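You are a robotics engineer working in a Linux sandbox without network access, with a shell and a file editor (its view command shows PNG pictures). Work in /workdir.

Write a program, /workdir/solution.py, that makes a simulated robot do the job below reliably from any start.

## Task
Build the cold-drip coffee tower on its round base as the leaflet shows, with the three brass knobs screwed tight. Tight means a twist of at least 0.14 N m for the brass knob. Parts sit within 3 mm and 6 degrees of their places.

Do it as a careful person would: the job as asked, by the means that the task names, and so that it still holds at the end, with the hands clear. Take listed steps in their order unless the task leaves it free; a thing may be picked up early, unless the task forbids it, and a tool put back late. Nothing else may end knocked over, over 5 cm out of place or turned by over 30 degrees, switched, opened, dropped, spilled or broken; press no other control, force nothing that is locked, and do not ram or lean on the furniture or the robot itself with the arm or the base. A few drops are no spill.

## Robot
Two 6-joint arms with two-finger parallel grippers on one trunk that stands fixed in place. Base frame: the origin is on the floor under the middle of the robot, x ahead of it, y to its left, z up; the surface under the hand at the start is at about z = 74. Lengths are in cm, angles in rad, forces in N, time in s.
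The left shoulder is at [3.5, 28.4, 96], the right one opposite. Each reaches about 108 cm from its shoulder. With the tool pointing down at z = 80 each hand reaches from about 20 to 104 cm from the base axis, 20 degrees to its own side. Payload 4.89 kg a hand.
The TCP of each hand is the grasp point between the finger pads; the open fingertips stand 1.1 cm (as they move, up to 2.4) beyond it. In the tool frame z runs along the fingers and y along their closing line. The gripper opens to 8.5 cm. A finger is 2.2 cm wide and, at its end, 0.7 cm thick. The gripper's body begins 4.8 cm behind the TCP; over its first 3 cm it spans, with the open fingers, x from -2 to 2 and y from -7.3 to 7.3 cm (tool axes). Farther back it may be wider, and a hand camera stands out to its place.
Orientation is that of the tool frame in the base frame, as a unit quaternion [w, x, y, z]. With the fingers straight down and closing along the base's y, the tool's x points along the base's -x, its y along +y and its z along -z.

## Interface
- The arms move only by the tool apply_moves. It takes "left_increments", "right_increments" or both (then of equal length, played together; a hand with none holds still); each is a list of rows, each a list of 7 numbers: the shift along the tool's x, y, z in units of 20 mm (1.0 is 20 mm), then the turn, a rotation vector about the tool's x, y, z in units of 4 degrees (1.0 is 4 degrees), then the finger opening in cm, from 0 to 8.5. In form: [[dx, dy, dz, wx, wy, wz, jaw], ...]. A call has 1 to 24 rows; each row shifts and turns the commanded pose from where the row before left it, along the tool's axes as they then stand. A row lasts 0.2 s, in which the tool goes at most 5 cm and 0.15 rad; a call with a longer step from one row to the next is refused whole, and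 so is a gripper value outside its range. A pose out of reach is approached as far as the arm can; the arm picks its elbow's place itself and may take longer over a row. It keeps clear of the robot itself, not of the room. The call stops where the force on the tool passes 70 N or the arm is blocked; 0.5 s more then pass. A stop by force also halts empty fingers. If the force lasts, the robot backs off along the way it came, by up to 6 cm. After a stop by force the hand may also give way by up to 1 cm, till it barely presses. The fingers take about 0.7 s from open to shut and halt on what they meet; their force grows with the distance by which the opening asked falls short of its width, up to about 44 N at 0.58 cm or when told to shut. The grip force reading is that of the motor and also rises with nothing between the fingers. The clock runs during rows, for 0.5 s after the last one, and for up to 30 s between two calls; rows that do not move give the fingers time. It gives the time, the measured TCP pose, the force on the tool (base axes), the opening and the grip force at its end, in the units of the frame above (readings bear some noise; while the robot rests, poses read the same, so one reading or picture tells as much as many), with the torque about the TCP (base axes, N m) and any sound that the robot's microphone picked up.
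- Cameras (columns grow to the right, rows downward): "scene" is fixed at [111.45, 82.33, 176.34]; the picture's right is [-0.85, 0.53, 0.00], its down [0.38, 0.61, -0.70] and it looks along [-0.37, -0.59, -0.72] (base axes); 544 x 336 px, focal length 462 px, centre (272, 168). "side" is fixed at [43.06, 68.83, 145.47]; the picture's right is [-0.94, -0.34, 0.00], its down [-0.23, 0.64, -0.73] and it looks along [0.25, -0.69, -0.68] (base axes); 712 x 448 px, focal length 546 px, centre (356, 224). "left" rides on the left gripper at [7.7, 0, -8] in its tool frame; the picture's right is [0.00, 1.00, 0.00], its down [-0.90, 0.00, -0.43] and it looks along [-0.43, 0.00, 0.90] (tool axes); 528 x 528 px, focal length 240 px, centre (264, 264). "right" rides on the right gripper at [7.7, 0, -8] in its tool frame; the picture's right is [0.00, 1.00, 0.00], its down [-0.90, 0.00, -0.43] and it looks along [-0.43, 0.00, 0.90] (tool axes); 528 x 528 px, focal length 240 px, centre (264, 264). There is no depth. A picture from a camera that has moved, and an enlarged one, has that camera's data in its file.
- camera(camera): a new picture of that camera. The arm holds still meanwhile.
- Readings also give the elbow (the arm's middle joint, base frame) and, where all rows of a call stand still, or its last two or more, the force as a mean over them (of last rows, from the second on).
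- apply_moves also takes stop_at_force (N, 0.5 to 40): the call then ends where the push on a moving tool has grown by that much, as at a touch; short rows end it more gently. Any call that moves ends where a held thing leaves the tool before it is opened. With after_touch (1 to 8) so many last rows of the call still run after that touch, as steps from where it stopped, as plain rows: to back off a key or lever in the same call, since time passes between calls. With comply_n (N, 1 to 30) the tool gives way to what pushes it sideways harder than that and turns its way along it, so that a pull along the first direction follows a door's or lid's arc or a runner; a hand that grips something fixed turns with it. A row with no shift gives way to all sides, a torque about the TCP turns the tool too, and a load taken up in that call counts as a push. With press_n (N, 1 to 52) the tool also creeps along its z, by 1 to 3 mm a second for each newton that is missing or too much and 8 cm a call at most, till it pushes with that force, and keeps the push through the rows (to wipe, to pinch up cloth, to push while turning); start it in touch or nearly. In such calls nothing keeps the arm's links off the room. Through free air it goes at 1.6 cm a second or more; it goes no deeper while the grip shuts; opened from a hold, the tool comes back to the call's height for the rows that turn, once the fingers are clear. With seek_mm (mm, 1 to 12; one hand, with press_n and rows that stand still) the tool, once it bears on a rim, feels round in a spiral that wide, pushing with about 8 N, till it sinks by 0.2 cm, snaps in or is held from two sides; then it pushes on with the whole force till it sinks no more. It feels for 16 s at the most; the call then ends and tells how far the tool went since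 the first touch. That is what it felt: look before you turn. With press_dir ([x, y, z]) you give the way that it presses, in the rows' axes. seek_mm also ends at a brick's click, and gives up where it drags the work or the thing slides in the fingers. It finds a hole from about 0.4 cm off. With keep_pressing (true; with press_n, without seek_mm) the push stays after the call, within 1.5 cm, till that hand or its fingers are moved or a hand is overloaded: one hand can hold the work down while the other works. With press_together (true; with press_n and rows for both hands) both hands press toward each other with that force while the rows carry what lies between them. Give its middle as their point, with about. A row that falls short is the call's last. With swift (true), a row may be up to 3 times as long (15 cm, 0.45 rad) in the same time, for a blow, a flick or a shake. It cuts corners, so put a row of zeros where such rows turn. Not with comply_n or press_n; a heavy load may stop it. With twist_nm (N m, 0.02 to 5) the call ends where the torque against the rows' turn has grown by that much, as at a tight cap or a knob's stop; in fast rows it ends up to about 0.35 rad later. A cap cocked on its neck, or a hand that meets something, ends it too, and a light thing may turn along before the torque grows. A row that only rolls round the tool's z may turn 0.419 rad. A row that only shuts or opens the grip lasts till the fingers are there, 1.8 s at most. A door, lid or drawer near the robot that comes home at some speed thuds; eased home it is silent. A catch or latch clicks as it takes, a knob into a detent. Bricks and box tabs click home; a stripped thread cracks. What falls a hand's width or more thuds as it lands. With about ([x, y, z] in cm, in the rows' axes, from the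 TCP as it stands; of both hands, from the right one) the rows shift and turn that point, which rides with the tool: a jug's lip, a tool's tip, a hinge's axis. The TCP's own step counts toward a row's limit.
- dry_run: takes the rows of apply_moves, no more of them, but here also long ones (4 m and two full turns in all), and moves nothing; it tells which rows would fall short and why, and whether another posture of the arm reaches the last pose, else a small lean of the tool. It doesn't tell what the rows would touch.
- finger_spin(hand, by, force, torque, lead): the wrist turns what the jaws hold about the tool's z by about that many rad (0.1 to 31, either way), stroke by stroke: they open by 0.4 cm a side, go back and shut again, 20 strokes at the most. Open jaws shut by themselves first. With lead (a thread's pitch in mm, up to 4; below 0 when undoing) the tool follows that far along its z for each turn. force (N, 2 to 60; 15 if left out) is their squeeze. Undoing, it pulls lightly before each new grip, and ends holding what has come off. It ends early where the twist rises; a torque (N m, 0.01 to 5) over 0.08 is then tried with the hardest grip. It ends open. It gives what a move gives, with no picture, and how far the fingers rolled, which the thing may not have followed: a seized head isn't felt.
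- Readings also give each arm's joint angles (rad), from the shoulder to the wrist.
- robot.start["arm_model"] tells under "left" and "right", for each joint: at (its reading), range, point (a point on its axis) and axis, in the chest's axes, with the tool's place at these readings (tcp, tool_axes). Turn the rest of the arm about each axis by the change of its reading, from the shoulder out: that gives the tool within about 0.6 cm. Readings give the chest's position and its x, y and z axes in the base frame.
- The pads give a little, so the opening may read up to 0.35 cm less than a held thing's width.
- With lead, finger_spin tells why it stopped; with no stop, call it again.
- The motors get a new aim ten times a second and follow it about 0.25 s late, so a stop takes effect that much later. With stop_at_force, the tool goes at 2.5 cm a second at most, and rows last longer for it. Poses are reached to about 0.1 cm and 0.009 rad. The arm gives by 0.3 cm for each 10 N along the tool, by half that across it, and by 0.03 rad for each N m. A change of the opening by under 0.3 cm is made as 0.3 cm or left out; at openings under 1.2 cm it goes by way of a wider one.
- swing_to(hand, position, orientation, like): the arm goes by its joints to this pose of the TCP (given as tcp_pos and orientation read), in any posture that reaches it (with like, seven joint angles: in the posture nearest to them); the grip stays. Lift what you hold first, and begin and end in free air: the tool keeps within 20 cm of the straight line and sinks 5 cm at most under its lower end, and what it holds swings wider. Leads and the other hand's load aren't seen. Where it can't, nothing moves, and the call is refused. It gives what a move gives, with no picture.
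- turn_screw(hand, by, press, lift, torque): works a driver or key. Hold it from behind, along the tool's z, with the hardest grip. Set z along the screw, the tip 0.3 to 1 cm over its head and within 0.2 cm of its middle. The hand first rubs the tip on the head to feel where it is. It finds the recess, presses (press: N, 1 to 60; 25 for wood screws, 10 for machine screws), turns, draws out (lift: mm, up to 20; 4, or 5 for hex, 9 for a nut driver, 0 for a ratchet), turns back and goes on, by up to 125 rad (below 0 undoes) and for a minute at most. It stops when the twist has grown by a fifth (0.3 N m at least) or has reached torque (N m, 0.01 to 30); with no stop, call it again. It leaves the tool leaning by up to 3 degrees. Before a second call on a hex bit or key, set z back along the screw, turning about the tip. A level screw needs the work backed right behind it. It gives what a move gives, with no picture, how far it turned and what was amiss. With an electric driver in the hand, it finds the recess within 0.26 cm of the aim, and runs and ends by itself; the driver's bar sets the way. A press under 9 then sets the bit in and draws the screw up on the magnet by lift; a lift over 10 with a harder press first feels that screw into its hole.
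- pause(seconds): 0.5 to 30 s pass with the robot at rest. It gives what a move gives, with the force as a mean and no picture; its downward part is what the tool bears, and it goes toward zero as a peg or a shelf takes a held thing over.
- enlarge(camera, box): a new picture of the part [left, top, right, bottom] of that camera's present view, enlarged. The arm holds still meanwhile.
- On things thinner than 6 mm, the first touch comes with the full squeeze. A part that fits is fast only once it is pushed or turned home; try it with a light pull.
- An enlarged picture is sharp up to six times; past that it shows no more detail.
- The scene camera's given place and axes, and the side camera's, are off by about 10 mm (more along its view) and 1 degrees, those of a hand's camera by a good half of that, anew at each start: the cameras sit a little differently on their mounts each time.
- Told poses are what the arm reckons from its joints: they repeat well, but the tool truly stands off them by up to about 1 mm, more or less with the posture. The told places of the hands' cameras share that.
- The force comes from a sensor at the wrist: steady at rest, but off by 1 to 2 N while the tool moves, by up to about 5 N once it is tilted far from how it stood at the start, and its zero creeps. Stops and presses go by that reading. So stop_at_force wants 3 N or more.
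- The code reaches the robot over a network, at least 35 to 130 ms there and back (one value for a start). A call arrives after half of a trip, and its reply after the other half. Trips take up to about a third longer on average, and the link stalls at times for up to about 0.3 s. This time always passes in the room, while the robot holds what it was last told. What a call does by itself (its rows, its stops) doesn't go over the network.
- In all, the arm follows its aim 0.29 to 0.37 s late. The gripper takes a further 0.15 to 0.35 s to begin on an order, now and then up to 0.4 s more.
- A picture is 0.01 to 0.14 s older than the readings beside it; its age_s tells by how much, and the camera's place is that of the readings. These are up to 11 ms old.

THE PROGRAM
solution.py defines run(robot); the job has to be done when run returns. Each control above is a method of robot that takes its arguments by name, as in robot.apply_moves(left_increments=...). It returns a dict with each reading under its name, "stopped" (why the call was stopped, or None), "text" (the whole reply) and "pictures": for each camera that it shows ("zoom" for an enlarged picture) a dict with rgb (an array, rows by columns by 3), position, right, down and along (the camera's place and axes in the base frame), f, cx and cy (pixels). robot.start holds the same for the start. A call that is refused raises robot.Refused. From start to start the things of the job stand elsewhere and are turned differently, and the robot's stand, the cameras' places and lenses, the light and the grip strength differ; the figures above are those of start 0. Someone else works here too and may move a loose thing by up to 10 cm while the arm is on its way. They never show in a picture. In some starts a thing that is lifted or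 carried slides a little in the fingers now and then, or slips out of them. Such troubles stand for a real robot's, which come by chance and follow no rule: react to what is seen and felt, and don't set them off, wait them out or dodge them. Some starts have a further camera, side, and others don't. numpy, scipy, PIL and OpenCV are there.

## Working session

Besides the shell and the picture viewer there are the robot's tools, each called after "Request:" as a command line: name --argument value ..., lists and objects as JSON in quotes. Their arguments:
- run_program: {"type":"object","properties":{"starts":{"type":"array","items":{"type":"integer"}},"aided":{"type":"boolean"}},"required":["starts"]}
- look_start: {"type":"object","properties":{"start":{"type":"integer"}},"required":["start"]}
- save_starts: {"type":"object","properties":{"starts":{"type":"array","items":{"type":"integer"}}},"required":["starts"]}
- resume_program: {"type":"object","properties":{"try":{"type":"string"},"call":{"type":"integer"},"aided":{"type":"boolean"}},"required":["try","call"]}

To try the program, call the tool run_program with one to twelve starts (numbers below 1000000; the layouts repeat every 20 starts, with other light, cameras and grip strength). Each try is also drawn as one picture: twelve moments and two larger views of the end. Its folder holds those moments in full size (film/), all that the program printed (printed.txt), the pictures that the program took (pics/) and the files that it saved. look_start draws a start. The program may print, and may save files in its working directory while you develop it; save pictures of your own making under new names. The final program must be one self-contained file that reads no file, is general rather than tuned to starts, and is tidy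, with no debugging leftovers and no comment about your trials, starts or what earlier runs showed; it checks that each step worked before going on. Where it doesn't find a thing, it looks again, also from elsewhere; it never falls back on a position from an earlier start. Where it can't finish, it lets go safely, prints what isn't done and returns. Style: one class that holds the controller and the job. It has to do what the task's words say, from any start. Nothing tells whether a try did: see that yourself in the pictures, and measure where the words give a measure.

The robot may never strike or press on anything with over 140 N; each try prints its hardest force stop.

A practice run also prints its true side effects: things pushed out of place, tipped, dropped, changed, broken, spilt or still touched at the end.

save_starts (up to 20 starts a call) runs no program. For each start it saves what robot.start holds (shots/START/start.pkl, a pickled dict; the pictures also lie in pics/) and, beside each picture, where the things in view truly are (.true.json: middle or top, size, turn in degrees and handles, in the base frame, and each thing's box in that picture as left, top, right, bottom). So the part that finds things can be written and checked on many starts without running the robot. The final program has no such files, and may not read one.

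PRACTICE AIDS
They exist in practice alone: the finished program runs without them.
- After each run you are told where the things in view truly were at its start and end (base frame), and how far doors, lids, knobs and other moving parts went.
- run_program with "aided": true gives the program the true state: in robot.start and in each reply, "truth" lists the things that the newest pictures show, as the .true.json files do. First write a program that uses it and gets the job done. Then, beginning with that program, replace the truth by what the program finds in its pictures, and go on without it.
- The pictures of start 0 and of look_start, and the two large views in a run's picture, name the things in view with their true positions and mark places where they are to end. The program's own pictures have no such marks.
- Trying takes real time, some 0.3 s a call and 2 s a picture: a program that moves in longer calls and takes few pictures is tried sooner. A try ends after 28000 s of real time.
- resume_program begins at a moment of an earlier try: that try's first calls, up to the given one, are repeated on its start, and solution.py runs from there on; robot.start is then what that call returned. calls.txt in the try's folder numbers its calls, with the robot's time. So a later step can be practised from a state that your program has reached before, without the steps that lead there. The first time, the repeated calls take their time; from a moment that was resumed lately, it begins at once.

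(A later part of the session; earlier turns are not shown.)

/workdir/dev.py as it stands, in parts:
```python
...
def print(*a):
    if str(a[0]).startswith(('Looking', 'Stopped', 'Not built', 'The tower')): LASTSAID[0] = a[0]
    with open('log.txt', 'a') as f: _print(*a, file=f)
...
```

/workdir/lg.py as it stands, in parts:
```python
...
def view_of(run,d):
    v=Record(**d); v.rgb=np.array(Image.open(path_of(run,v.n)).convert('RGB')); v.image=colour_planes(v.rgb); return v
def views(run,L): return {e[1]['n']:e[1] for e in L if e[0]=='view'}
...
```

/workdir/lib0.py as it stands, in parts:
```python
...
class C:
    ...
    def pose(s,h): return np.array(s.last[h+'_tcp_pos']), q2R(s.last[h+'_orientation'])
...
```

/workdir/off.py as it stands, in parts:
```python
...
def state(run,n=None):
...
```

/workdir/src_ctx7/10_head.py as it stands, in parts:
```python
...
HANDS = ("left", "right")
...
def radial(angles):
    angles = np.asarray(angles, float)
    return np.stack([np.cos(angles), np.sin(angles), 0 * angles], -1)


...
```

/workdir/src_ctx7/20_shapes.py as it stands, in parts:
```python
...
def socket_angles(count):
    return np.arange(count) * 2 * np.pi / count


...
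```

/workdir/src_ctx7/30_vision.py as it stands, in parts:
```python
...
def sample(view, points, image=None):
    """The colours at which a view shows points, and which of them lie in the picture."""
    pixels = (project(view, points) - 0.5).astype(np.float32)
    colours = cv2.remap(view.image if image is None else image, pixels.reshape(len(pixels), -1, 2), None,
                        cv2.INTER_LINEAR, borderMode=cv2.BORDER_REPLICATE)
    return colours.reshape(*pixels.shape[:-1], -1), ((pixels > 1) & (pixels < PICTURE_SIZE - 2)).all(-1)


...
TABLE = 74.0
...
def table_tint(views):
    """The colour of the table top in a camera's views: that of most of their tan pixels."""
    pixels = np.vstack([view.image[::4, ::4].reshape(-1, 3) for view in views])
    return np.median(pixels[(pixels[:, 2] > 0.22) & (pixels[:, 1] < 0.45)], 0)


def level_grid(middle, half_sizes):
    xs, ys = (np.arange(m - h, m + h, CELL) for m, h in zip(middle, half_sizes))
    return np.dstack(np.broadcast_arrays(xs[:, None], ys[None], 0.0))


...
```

View /workdir/runs/027_start414/film.png

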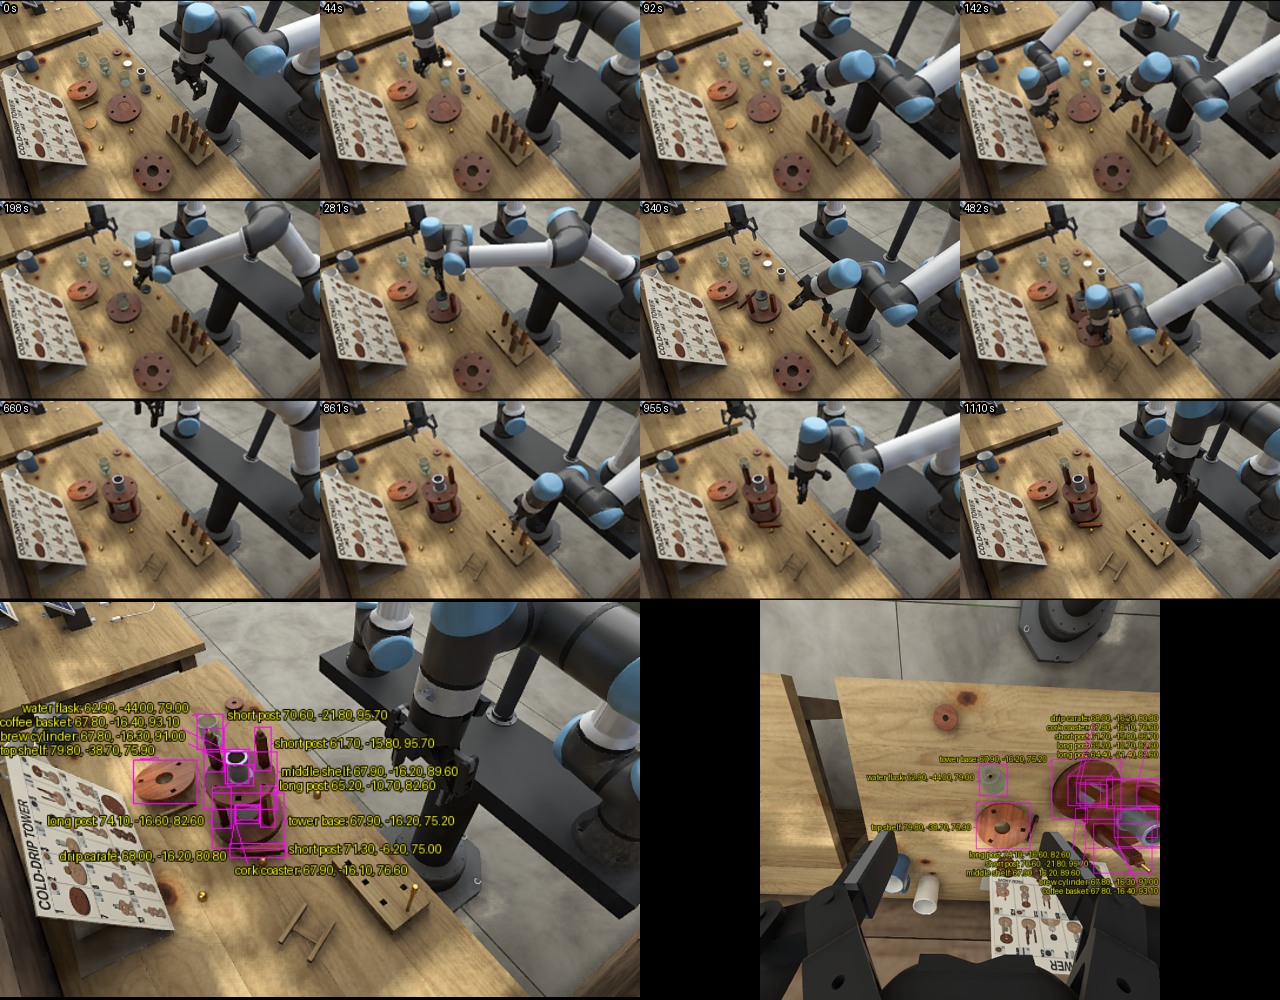

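View /workdir/v/a.png

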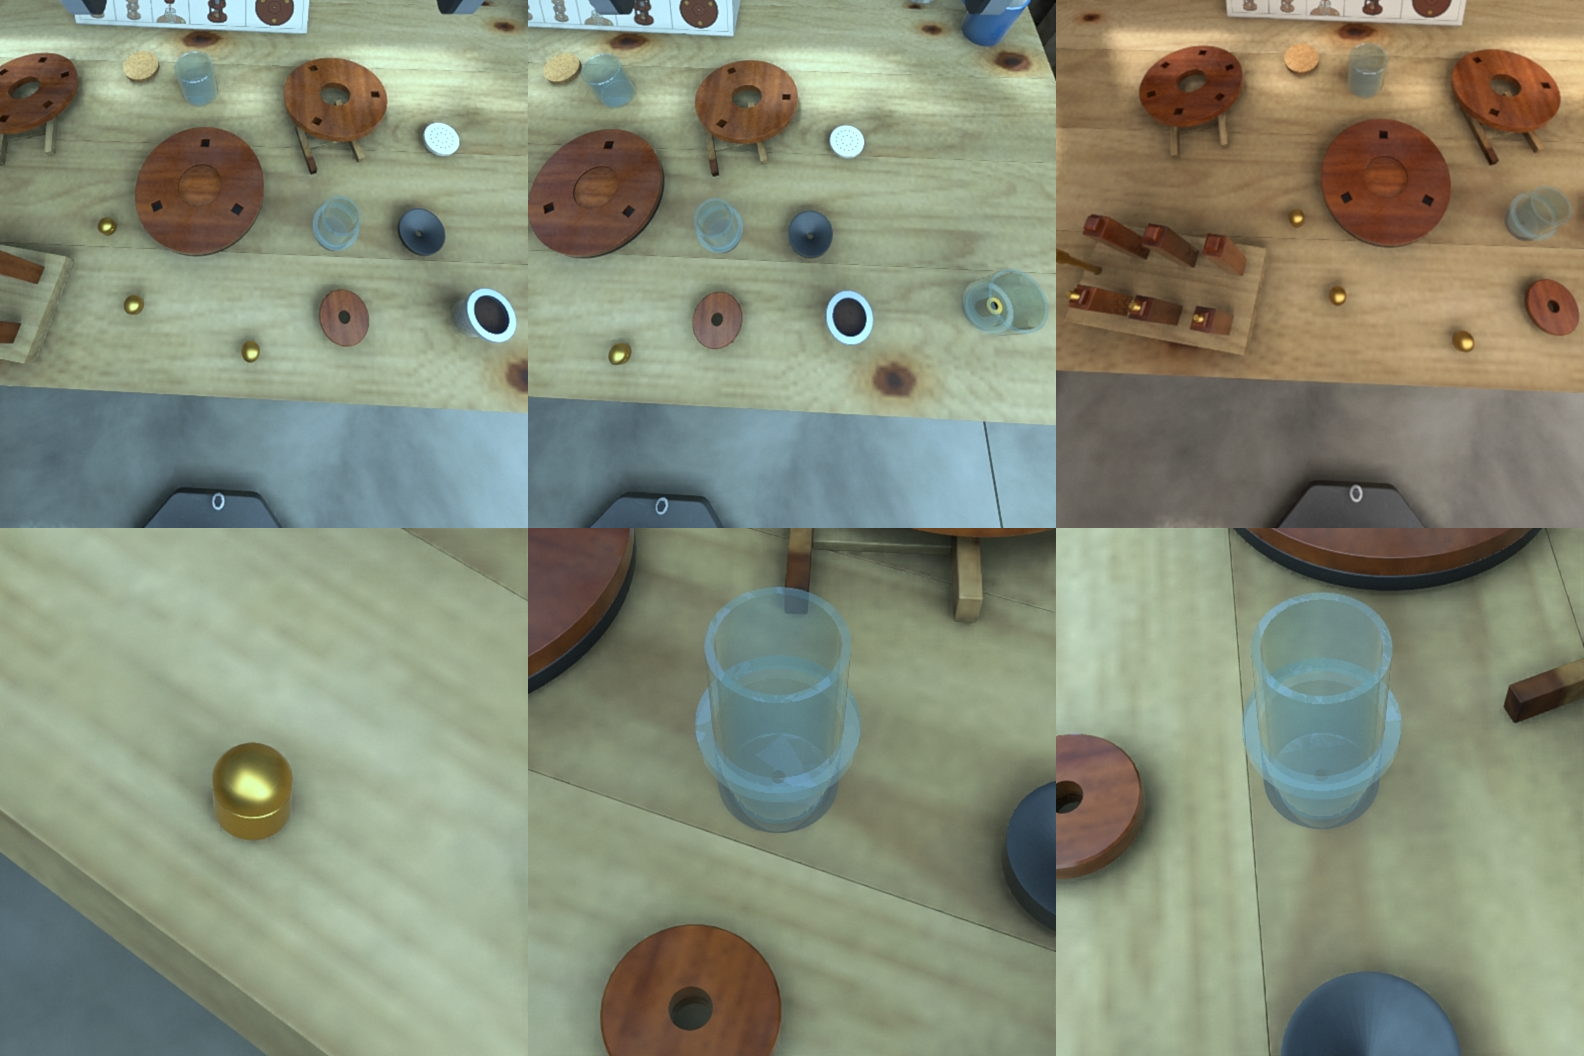

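```bash
cd /workdir && cat dv.py | head -40; cat > t82.py <<'E'
from off import *
import sys
for d in sorted(glob.glob('runs/02[3-7]*')):
    run=d[5:]
    try: b,L=state(run)
    except Exception as e: continue
    V=views(run,L); s=''
    for h in HANDS:
        ns=[n for n in V if V[n]['hand']==h]
        sv=[view_of(run,V[n]) for n in ns[:3]]
        g=level_grid((72,b.middle),(18,50))
        px=[]
        for v in sv:
            c,i=sample(v,g+TABLE*Z); px.append(c[i])
        px=np.vstack(px)
        v=view_of(run,V[ns[4]]); c,i=sample(v,(b.tower[0].pose[:3,3]+11*radial(socket_angles(90)))[None])
        c2,i2=sample(v,(b.tower[0].pose[:3,3]+2.4*Z+4.5*radial(socket_angles(90)))[None])
        s+=' | %s true %s close %s base %s'%(b.table_tint[h],np.median(px,0),np.median(c[i],0),np.median(c2[i2],0)-np.median(c[i],0))
    print(run[-3:],s)
E
python3 t82.py
```

```text
import glob,pickle,time
from PIL import Image
exec(''.join(open(f).read() for f in sorted(glob.glob('/workdir/src/*.py')) if int(f.split('/')[-1][:2])<50))
def mkview(h,r,pic,mount=np.eye(4)):
    q=r[h+'_orientation']; tool=pose_of(r[h+'_tcp_pos'],Rotation.from_quat([*q[1:],q[0]]).as_matrix())
    told=pose_of(pic['position'],Rotation.from_matrix(np.array([pic['right'],pic['down'],pic['along']]).T).as_matrix())
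    return Record(other_arm=(np.zeros((1,1,3)),np.zeros(1)),hand=h,image=colour_planes(pic['rgb']),rgb=pic['rgb'],told=told,pose=told@mount,f=pic['f'],middle=np.array([pic['cx'],pic['cy']]),tool=tool,gap=min(8.5,r[h+'_finger_gap']))
def draw(view,items,scale=1,screens=()):
    a=view.rgb if hasattr(view,'rgb') else (np.clip(np.exp(view.image[...,:1])-12,0,255).repeat(3,2)).astype(np.uint8)
    a=cv2.resize(a,None,fx=scale,fy=scale,interpolation=cv2.INTER_CUBIC)
    for form,pose in items:
        P,_,_=seen_edges(view,form,pose,screens)
        for u,v in project(view,P)*scale:
            if 0<=u<a.shape[1] and 0<=v<a.shape[0]: a[int(v):int(v)+1+(scale>1),int(u):int(u)+1+(scale>1)]=(0,255,0)
    return a
def grid(ims,n,path='/workdir/v/a.png',w=None):
    ims=[cv2.resize(i,(w,w),interpolation=cv2.INTER_AREA) if w else i for i in ims]
    while len(ims)%n: ims.append(ims[0]*0)
    Image.fromarray(np.vstack([np.hstack(ims[i:i+n]) for i in range(0,len(ims),n)])).save(path)
np.set_printoptions(precision=2,suppress=True,linewidth=170)
TN={'tower base':'base','cork coaster':'coaster','drip carafe':'carafe','funnel lid':'funnel','coffee basket':'basket','water flask':'flask'}
def tposes(T):
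    o={}
    for x in T:
        n=TN.get(x['name'],x['name'])
        if n in SHAPES: o.setdefault(n,[]).append(upright(np.array(x['centre'])-SHAPES[n].height/2*Z,np.radians(x['yaw']+90)))
    return o
301  | [4.99 0.18 0.33] true [4.89 0.19 0.34] close [4.71 0.22 0.34] base [-0.34  0.32 -0.01] | [4.93 0.16 0.32] true [4.89 0.17 0.33] close [4.68 0.19 0.33] base [-0.39  0.32 -0.05]
302  | [4.89 0.17 0.3 ] true [4.86 0.17 0.3 ] close [4.77 0.18 0.31] base [-0.29  0.31 -0.17] | [5.11 0.16 0.29] true [5.04 0.17 0.3 ] close [4.92 0.18 0.29] base [-0.44  0.36 -0.11]
303  | [4.72 0.16 0.32] true [4.66 0.16 0.32] close [4.73 0.17 0.33] base [-0.33  0.31 -0.13] | [4.91 0.18 0.34] true [4.81 0.19 0.34] close [4.81 0.2  0.35] base [-0.55  0.38  0.01]
304  | [4.74 0.14 0.29] true [4.7  0.15 0.29] close [4.68 0.16 0.3 ] base [-0.39  0.32 -0.11] | [4.91 0.17 0.32] true [4.83 0.17 0.32] close [4.68 0.19 0.33] base [-0.46  0.35 -0.03]
305  | [4.65 0.18 0.32] true [4.62 0.18 0.33] close [4.76 0.18 0.32] base [-0.4   0.31 -0.13] | [4.87 0.26 0.39] true [4.79 0.27 0.4 ] close [4.86 0.28 0.39] base [-0.52  0.38 -0.01]
306  | [4.83 0.14 0.28] true [4.74 0.15 0.28] close [4.6  0.16 0.29] base [-0.3   0.32 -0.07] | [5.03 0.17 0.31] true [4.89 0.19 0.32] close [4.74 0.2  0.33] base [-0.43  0.35 -0.03]
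307  | [4.85 0.25 0.35] true [4.81 0.25 0.36] close [4.89 0.24 0.37] base [-0.55  0.38 -0.03] | [5.06 0.14 0.32] true [4.95 0.15 0.33] close [4.91 0.16 0.33] base [-0.45  0.34 -0.08]
308  | [4.94 0.11 0.28] true [4.82 0.11 0.28] close [4.67 0.14 0.29] base [-0.29  0.33 -0.03] | [5.13 0.14 0.28] true [5.01 0.15 0.29] close [4.88 0.15 0.3 ] base [-0.49  0.37 -0.01]
309  | [5.   0.17 0.29] true [4.89 0.18 0.29] close [4.81 0.19 0.3 ] base [-0.38  0.32 -0.06] | [5.08 0.08 0.26] true [5.03 0.08 0.26] close [4.95 0.09 0.26] base [-0.45  0.35 -0.09]
310  | [4.76 0.15 0.29] true [4.72 0.15 0.29] close [4.5  0.17 0.29] base [-0.14  0.28 -0.16] | [4.83 0.14 0.3 ] true [4.76 0.15 0.31] close [4.74 0.15 0.31] base [-0.52  0.36 -0.  ]
311  | [4.7  0.15 0.27] true [4.67 0.16 0.28] close [4.55 0.17 0.28] base [-0.23  0.28 -0.18] | [4.88 0.16 0.31] true [4.79 0.17 0.31] close [4.66 0.18 0.31] base [-0.35  0.33 -0.05]
312  | [4.74 0.18 0.31] true [4.64 0.19 0.32] close [4.61 0.2  0.32] base [-0.35  0.32 -0.09] | [4.71 0.2  0.37] true [4.6  0.21 0.38] close [4.54 0.22 0.38] base [-0.47  0.36 -0.05]
313  | [4.72 0.2  0.34] true [4.67 0.21 0.35] close [4.68 0.21 0.34] base [-0.38  0.3  -0.14] | [4.87 0.2  0.36] true [4.79 0.21 0.37] close [4.85 0.21 0.35] base [-0.52  0.35 -0.06]
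314  | [4.55 0.19 0.3 ] true [4.46 0.19 0.31] close [4.33 0.21 0.3 ] base [-0.08  0.27 -0.15] | [4.78 0.17 0.32] true [4.73 0.18 0.32] close [4.47 0.2  0.33] base [-0.41  0.34 -0.03]
315  | [4.89 0.19 0.32] true [4.82 0.19 0.33] close [4.67 0.22 0.33] base [-0.29  0.33 -0.01] | [5.05 0.21 0.35] true [4.97 0.21 0.35] close [4.84 0.23 0.36] base [-0.51  0.38 -0.01]
316  | [4.75 0.2  0.33] true [4.69 0.21 0.34] close [4.69 0.22 0.34] base [-0.35  0.33 -0.06] | [4.95 0.15 0.32] true [4.85 0.16 0.32] close [4.75 0.18 0.33] base [-0.47  0.35 -0.05]
317  | [4.89 0.13 0.29] true [4.8  0.14 0.3 ] close [4.77 0.16 0.3 ] base [-0.29  0.32 -0.11] | [5.04 0.13 0.3 ] true [4.95 0.14 0.32] close [4.82 0.16 0.32] base [-0.47  0.36 -0.04]
318  | [4.84 0.16 0.31] true [4.77 0.17 0.31] close [4.86 0.17 0.32] base [-0.33  0.29 -0.17] | [5.01 0.15 0.3 ] true [4.91 0.15 0.3 ] close [4.76 0.17 0.3 ] base [-0.44  0.35 -0.01]
400  | [4.76 0.12 0.26] true [4.68 0.12 0.26] close [4.73 0.13 0.27] base [-0.43  0.32 -0.1 ] | [5.04 0.14 0.28] true [4.9  0.15 0.29] close [4.81 0.16 0.29] base [-0.42  0.35 -0.03]
401  | [4.72 0.17 0.32] true [4.65 0.17 0.33] close [4.62 0.18 0.33] base [-0.46  0.33 -0.02] | [4.8  0.15 0.31] true [4.73 0.16 0.32] close [4.61 0.17 0.32] base [-0.4   0.33 -0.05]
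402  | [4.76 0.19 0.31] true [4.71 0.2  0.31] close [4.59 0.21 0.32] base [-0.39  0.32 -0.07] | [4.87 0.15 0.29] true [4.8  0.16 0.29] close [4.71 0.17 0.3 ] base [-0.45  0.35 -0.05]
403  | [4.83 0.23 0.35] true [4.8  0.23 0.36] close [4.89 0.22 0.36] base [-0.38  0.31 -0.14] | [5.04 0.18 0.33] true [4.94 0.18 0.33] close [4.74 0.19 0.34] base [-0.45  0.36 -0.01]
404  | [4.94 0.13 0.25] true [4.91 0.13 0.25] close [4.86 0.15 0.26] base [-0.37  0.33 -0.1 ] | [5.1  0.14 0.26] true [5.03 0.14 0.26] close [4.76 0.17 0.28] base [-0.4   0.34 -0.05]
405  | [4.84 0.13 0.26] true [4.8  0.13 0.26] close [4.87 0.13 0.27] base [-0.36  0.32 -0.15] | [5.02 0.16 0.26] true [4.94 0.17 0.27] close [4.93 0.17 0.27] base [-0.43  0.36 -0.04]
406  | [4.71 0.15 0.3 ] true [4.62 0.16 0.31] close [4.45 0.17 0.32] base [-0.17  0.28 -0.2 ] | [4.9  0.2  0.34] true [4.79 0.21 0.35] close [4.64 0.22 0.36] base [-0.39  0.33 -0.09]
407  | [4.75 0.2  0.32] true [4.7  0.21 0.33] close [4.39 0.24 0.34] base [ 0.    0.27 -0.18] | [4.83 0.23 0.38] true [4.71 0.24 0.38] close [4.74 0.24 0.38] base [-0.45  0.34 -0.08]
408  | [4.9  0.14 0.29] true [4.77 0.15 0.29] close [4.83 0.15 0.31] base [-0.53  0.36 -0.04] | [5.07 0.13 0.3 ] true [4.94 0.14 0.3 ] close [4.68 0.17 0.33] base [-0.33  0.33 -0.08]
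409  | [4.77 0.21 0.37] true [4.68 0.22 0.38] close [4.8  0.23 0.37] base [-0.41  0.32 -0.02] | [5.03 0.17 0.31] true [4.96 0.18 0.32] close [4.92 0.19 0.32] base [-0.54  0.38 -0.01]
410  | [4.76 0.17 0.33] true [4.73 0.17 0.34] close [4.74 0.17 0.33] base [-0.33  0.27 -0.17] | [4.86 0.13 0.31] true [4.78 0.14 0.32] close [4.74 0.15 0.32] base [-0.47  0.34 -0.05]
411  | [4.59 0.17 0.31] true [4.57 0.17 0.33] close [4.53 0.18 0.32] base [-0.3   0.28 -0.19] | [4.95 0.18 0.33] true [4.86 0.19 0.34] close [4.57 0.21 0.34] base [-0.31  0.34 -0.05]
412  | [4.59 0.12 0.29] true [4.53 0.13 0.29] close [4.49 0.14 0.3 ] base [-0.34  0.31 -0.13] | [4.77 0.16 0.36] true [4.66 0.17 0.36] close [4.57 0.18 0.37] base [-0.43  0.33 -0.08]
413  | [4.84 0.17 0.31] true [4.79 0.17 0.32] close [4.69 0.18 0.32] base [-0.25  0.33 -0.08] | [5.   0.17 0.33] true [4.91 0.18 0.34] close [4.74 0.19 0.34] base [-0.45  0.37  0.03]
414  | [4.76 0.16 0.33] true [4.7  0.17 0.33] close [4.62 0.18 0.32] base [-0.3   0.3  -0.11] | [4.87 0.15 0.32] true [4.81 0.16 0.33] close [4.65 0.17 0.32] base [-0.45  0.38  0.04]
415  | [4.71 0.15 0.3 ] true [4.63 0.15 0.3 ] close [4.55 0.16 0.3 ] base [-0.42  0.33 -0.03] | [4.76 0.14 0.27] true [4.67 0.15 0.28] close [4.66 0.16 0.28] base [-0.43  0.34 -0.05]
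416  | [4.66 0.19 0.29] true [4.62 0.19 0.29] close [4.62 0.2  0.3 ] base [-0.44  0.32 -0.1 ] | [4.83 0.17 0.32] true [4.73 0.17 0.32] close [4.58 0.18 0.33] base [-0.43  0.34 -0.05]
417  | [4.84 0.17 0.3 ] true [4.75 0.18 0.31] close [4.66 0.19 0.3 ] base [-0.31  0.33 -0.06] | [4.53 0.29 0.28] true [ 5.   -0.06  0.19] close [ 4.89 -0.06  0.19] base [-0.52  0.39 -0.01]
```

```bash
cd /workdir && wc -l src/*.py && cat src/10_head.py src/20_shapes.py
```

```text
    94 src/10_head.py
   155 src/20_shapes.py
   449 src/30_vision.py
   156 src/35_strays.py
   297 src/40_hand.py
   871 src/50_builder.py
  2022 total
"""Builds the cold-drip coffee tower in the order of its leaflet.

Lengths are in cm and angles in rad. A pose is a 4 x 4 matrix. A part's own frame has its
origin in the middle of its underside and its z along its axis.
"""
from functools import cache
from itertools import chain, islice, product, zip_longest
from types import SimpleNamespace as Record

import cv2
import numpy as np
from scipy.spatial.distance import cdist
from scipy.spatial.transform import Rotation

X, Y, Z = np.eye(3)
HANDS = ("left", "right")
OTHER = {"left": "right", "right": "left"}


def without(things, *parts):
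    return [thing for thing in things if not any(thing is part for part in parts)]


# ---------------------------------------------------------------- poses

def turn(vector):
    return Rotation.from_rotvec(vector).as_matrix()


def turn_vector(matrix):
    return Rotation.from_matrix(matrix[:3, :3]).as_rotvec()


def pose_of(place=(0, 0, 0), axes=np.eye(3)):
    pose = np.eye(4)
    pose[:3, :3], pose[:3, 3] = axes, place
    return pose


def upright(place, yaw=0.0):
    return pose_of(place, turn(Z * yaw))


def shifted(pose, shift):
    return pose_of(pose[:3, 3] + shift, pose[:3, :3])


def inverse(pose):
    return pose_of(-pose[:3, 3] @ pose[:3, :3], pose[:3, :3].T)


def carry(pose, points):
    return np.asarray(points, float) @ pose[:3, :3].T + pose[:3, 3]


def norm(vectors):
    return np.linalg.norm(vectors, axis=-1)


def unit(vectors):
    return vectors / np.maximum(norm(vectors), 1e-9)[..., None]


def wrap(angle, period=2 * np.pi):
    return (angle + period / 2) % period - period / 2


def bearing(vector):
    return np.arctan2(vector[1], vector[0])


def radial(angles):
    angles = np.asarray(angles, float)
    return np.stack([np.cos(angles), np.sin(angles), 0 * angles], -1)


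def ball_round(middle, radius):
    return middle + radius * np.vstack([np.eye(3), -np.eye(3)])


def yaw_of(pose):
    return bearing(pose[:3, 0])


def lean_of(pose):
    return np.arccos(np.clip(pose[2, 2], -1, 1))


def through(points, places, weights=None):
    """The upright pose that takes points as near as can be to places."""
    points, places = np.asarray(points, float), np.asarray(places, float)
    start, end = np.average(points, 0, weights), np.average(places, 0, weights)
    spokes = ((places - end) @ (1, 1j, 0)) * ((points - start) @ (1, -1j, 0))
    return upright(end, np.angle(np.average(spokes, 0, weights))) @ pose_of(-start)

# ---------------------------------------------------------------- the parts

SOCKET_RADIUS = 6.2     # of the circle on which the square sockets lie
SOCKET_HALF = 0.64
EDGE_STEP = 0.2         # between the points that sample an edge


def circle_edge(radius, z):
    angles = np.linspace(0, 2 * np.pi, int(np.clip(2 * np.pi * radius / EDGE_STEP, 16, 120)), False)
    return np.hstack([radius * radial(angles) + z * Z, radial(angles + np.pi / 2)])


def straight_edge(start, end):
    count = int(np.clip(norm(end - start) / EDGE_STEP, 3, 30))
    points = start + np.linspace(0, 1, count + 2)[1:-1, None] * (end - start)
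    return np.hstack([points, np.tile(unit(end - start), (count, 1))])


def square_corners(half, middle, yaw=0.0):
    return middle + half * np.sqrt(2) * radial(yaw + np.pi / 4 + np.arange(4) * np.pi / 2)


def square_edge(half, middle, yaw=0.0):
    corners = square_corners(half, middle, yaw)
    return np.vstack([straight_edge(corners[i - 1], corners[i]) for i in range(4)])


def socket_angles(count):
    return np.arange(count) * 2 * np.pi / count


def shape(rounds=(), squares=(), bores=(), cones=(), sockets=0, dome=0.0, glass=False, tint=(0, 0, 0)):
    """A part made of round and square pieces and bores, each (radius or half width, from z, to z).

    A cone also has its radius at the top. tint is how the part differs from the table in brightness,
    redness and yellowness. The result has the part's edges, and points all over it as its body.
    """
    flanks = [(*piece, piece[0]) for piece in rounds] + list(cones)
    height = max(piece[2] for piece in (*flanks, *squares))
    circles = {circle for low, bottom, top, high in flanks for circle in ((low, bottom), (high, top))}
    edges = [circle_edge(*circle) for circle in sorted(circles)] + [circle_edge(r, top) for r, _, top in bores]
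    for half, bottom, top in squares:
        edges += [square_edge(half, bottom * Z), square_edge(half, top * Z)]
        edges += [straight_edge(c + bottom * Z, c + top * Z) for c in square_corners(half, 0 * Z)]
    edges += [square_edge(SOCKET_HALF, SOCKET_RADIUS * radial(a) + height * Z, a) for a in socket_angles(sockets)]
    radius = max([piece[0] for piece in rounds] + [piece[0] * np.sqrt(2) for piece in squares])
    edges = np.vstack(edges)
    rings = [r * radial(socket_angles(12)) + z * Z for r, bottom, top in rounds for z in np.arange(bottom, top, 1.5)]
    body = np.vstack([edges[::4, :3], *rings, np.linspace(0, height + dome, 12)[:, None] * Z])
    return Record(rounds=rounds, squares=squares, bores=bores, flanks=flanks, sockets=sockets, dome=dome,
                  glass=glass, edges=edges, body=body, height=height + dome, radius=radius, tint=np.array(tint))


WOOD, GLASS, BRASS = (-0.6, 0.45, 0.05), (-0.05, -0.17, -0.2), (-0.3, 0.06, 0.55)
SHAPES = {
    "base": shape([(8.8, 0, 2.4)], bores=[(2.97, 2.0, 2.4)], sockets=3, tint=WOOD),
    "coaster": shape([(2.91, 0, 1.2)], tint=(0.0, 0.1, 0.08)),
    "carafe": shape([(2.89, 0, 7.3)], bores=[(2.58, 0.4, 7.3)], glass=True, tint=GLASS),
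    "funnel": shape([(2.5, 0, 0.8), (2.86, 0.8, 1.85)], tint=(-0.8, -0.25, -0.5)),
    "long post": shape(squares=[(0.6, 0, 1.1), (0.97, 1.1, 13.62), (0.6, 13.62, 14.6)], tint=WOOD),
    "middle shelf": shape([(7.97, 0, 1.38)], bores=[(2.37, 0, 1.38)], sockets=6, tint=WOOD),
    "brew cylinder": shape([(2.29, 0, 8.5), (2.9, 3.55, 4.1)], bores=[(1.99, 0.4, 8.5)], glass=True, tint=GLASS),
    "basket": shape([(1.9, 0.2, 5.6), (2.5, 5.6, 6.7)], bores=[(1.85, 5.4, 6.7)], tint=(0.2, -0.28, -0.55)),
    "shower disk": shape([(1.74, 0, 0.75), (2.5, 0.75, 1.58)], tint=(0.5, -0.2, -0.38)),
    "short post": shape([(0.3, 11.6, 13.05)], [(0.6, 0, 1.1), (0.97, 1.1, 10.6), (0.6, 10.6, 11.55)], tint=WOOD),
    "top shelf": shape([(7.97, 0, 1.38)], bores=[(2.37, 0, 1.38)], sockets=3, tint=WOOD),
    "knob": shape([(1.03, 0, 1.28), (0.31, 0, 0.5)], dome=1.03, tint=BRASS),
    "flask": shape([(2.29, 0, 2.15), (2.89, 2.15, 10.0)], bores=[(2.57, 2.4, 10.0), (0.44, 0.4, 3.97)],
                   cones=[(0.89, 0.4, 3.92, 0.89)], glass=True, tint=GLASS),
    "valve stem": shape([(0.39, 0.6, 10.8), (0.59, 10.8, 12.7)], cones=[(0.1, 0, 0.6, 0.39), (0.59, 12.7, 13.2, 0.42)],
                        tint=BRASS),
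    "flask lid": shape([(2.49, 0, 0.8), (2.87, 0.8, 1.85)], bores=[(0.69, 0, 1.85)], tint=WOOD),
    "rack": shape(squares=[(5.55, 0, 3.0)]),
}
RACK = [(name, (u, v, 1.9)) for name, v in (("long post", -3), ("short post", 3)) for u in (-6, 0, 6)]
RACK.append(("valve stem", (10.2, 0, 0.7)))
EITHER_WAY_UP = ("coaster", "long post", "middle shelf", "top shelf")


def part_at(name, pose, trust=1.0):
    return Record(name=name, form=SHAPES[name], pose=pose, trust=trust)


def middle_of(part):
    return carry(part.pose, part.form.height / 2 * Z)


def body_of(part):
    return carry(part.pose, part.form.body)


def spread_of(part):
    """How far a part extends from its middle, seen from above."""
    return norm((body_of(part) - middle_of(part))[:, :2]).max()


def gap_between(part, other):
    return cdist(body_of(part), body_of(other)).min()


def surest(sightings):
    return max(sightings, key=lambda part: part.trust)


def end_for_end(part):
    """The pose of a part turned over about the middle of its longest piece."""
    _, bottom, top = max((*part.form.rounds, *part.form.squares), key=lambda piece: piece[2] - piece[1])
    return part.pose @ pose_of((bottom + top) * Z, turn(np.pi * X))


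def resting(form, axes, place):
    """The pose in which a part with these axes has its middle over a place and its lowest point level with it."""
    return pose_of(place - np.append(form.height / 2 * axes[:2, 2], (form.body @ axes[2]).min()), axes)


def depth_in(form, points):
    """How deep points, in the part's frame, lie inside it; negative outside."""
    z, round_r, square_r = points[..., 2], norm(points[..., :2]), np.abs(points[..., :2]).max(-1)
    depth = np.full(z.shape, -np.inf)
    for pieces, r in ((form.rounds, round_r), (form.squares, square_r)):
        for size, bottom, top in pieces:
            depth = np.maximum(depth, np.minimum(size - r, np.minimum(z - bottom, top - z)))
    if form.dome:
        depth = np.maximum(depth, form.dome - norm(points - (form.height - form.dome) * Z))
    for size, bottom, _ in form.bores:
        depth = np.minimum(depth, np.maximum(round_r - size, bottom - z if bottom else -np.inf))
    return depth


def outline(form, eye):
    """The edges (points and directions) that an eye sees of a part, all in the part's frame."""
    edges = [form.edges]
    for low, bottom, top, high in form.flanks:
        if norm(eye[:2]) > 1.1 * low:
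            for side in radial(bearing(eye) + np.array([-1, 1]) * np.arccos(low / norm(eye[:2]))):
                edges.append(straight_edge(low * side + bottom * Z, high * side + top * Z))
    if form.dome:
        middle = (form.height - form.dome) * Z
        sight = unit(eye - middle)
        across = unit(np.cross(Z, sight))
        axes = np.array([across, np.cross(sight, across), sight])
        arc = circle_edge(form.dome, 0)
        arc = arc[arc[:, 1] > 0]
        edges.append(np.hstack([arc[:, :3] @ axes + middle, arc[:, 3:] @ axes]))
    edges = np.vstack(edges)
    if not form.glass:
        edges = edges[depth_in(form, sight_lines(edges[:, :3], eye)).max(1) < 0.01]
    return edges[:, :3], edges[:, 3:]


def sight_lines(points, eye):
    distances = np.concatenate([np.geomspace(0.06, 3, 16), np.arange(3.8, 24, 0.8)])
    return points[:, None] + np.minimum(distances, norm(eye - points)[:, None])[..., None] * unit(eye - points)[:, None]
```

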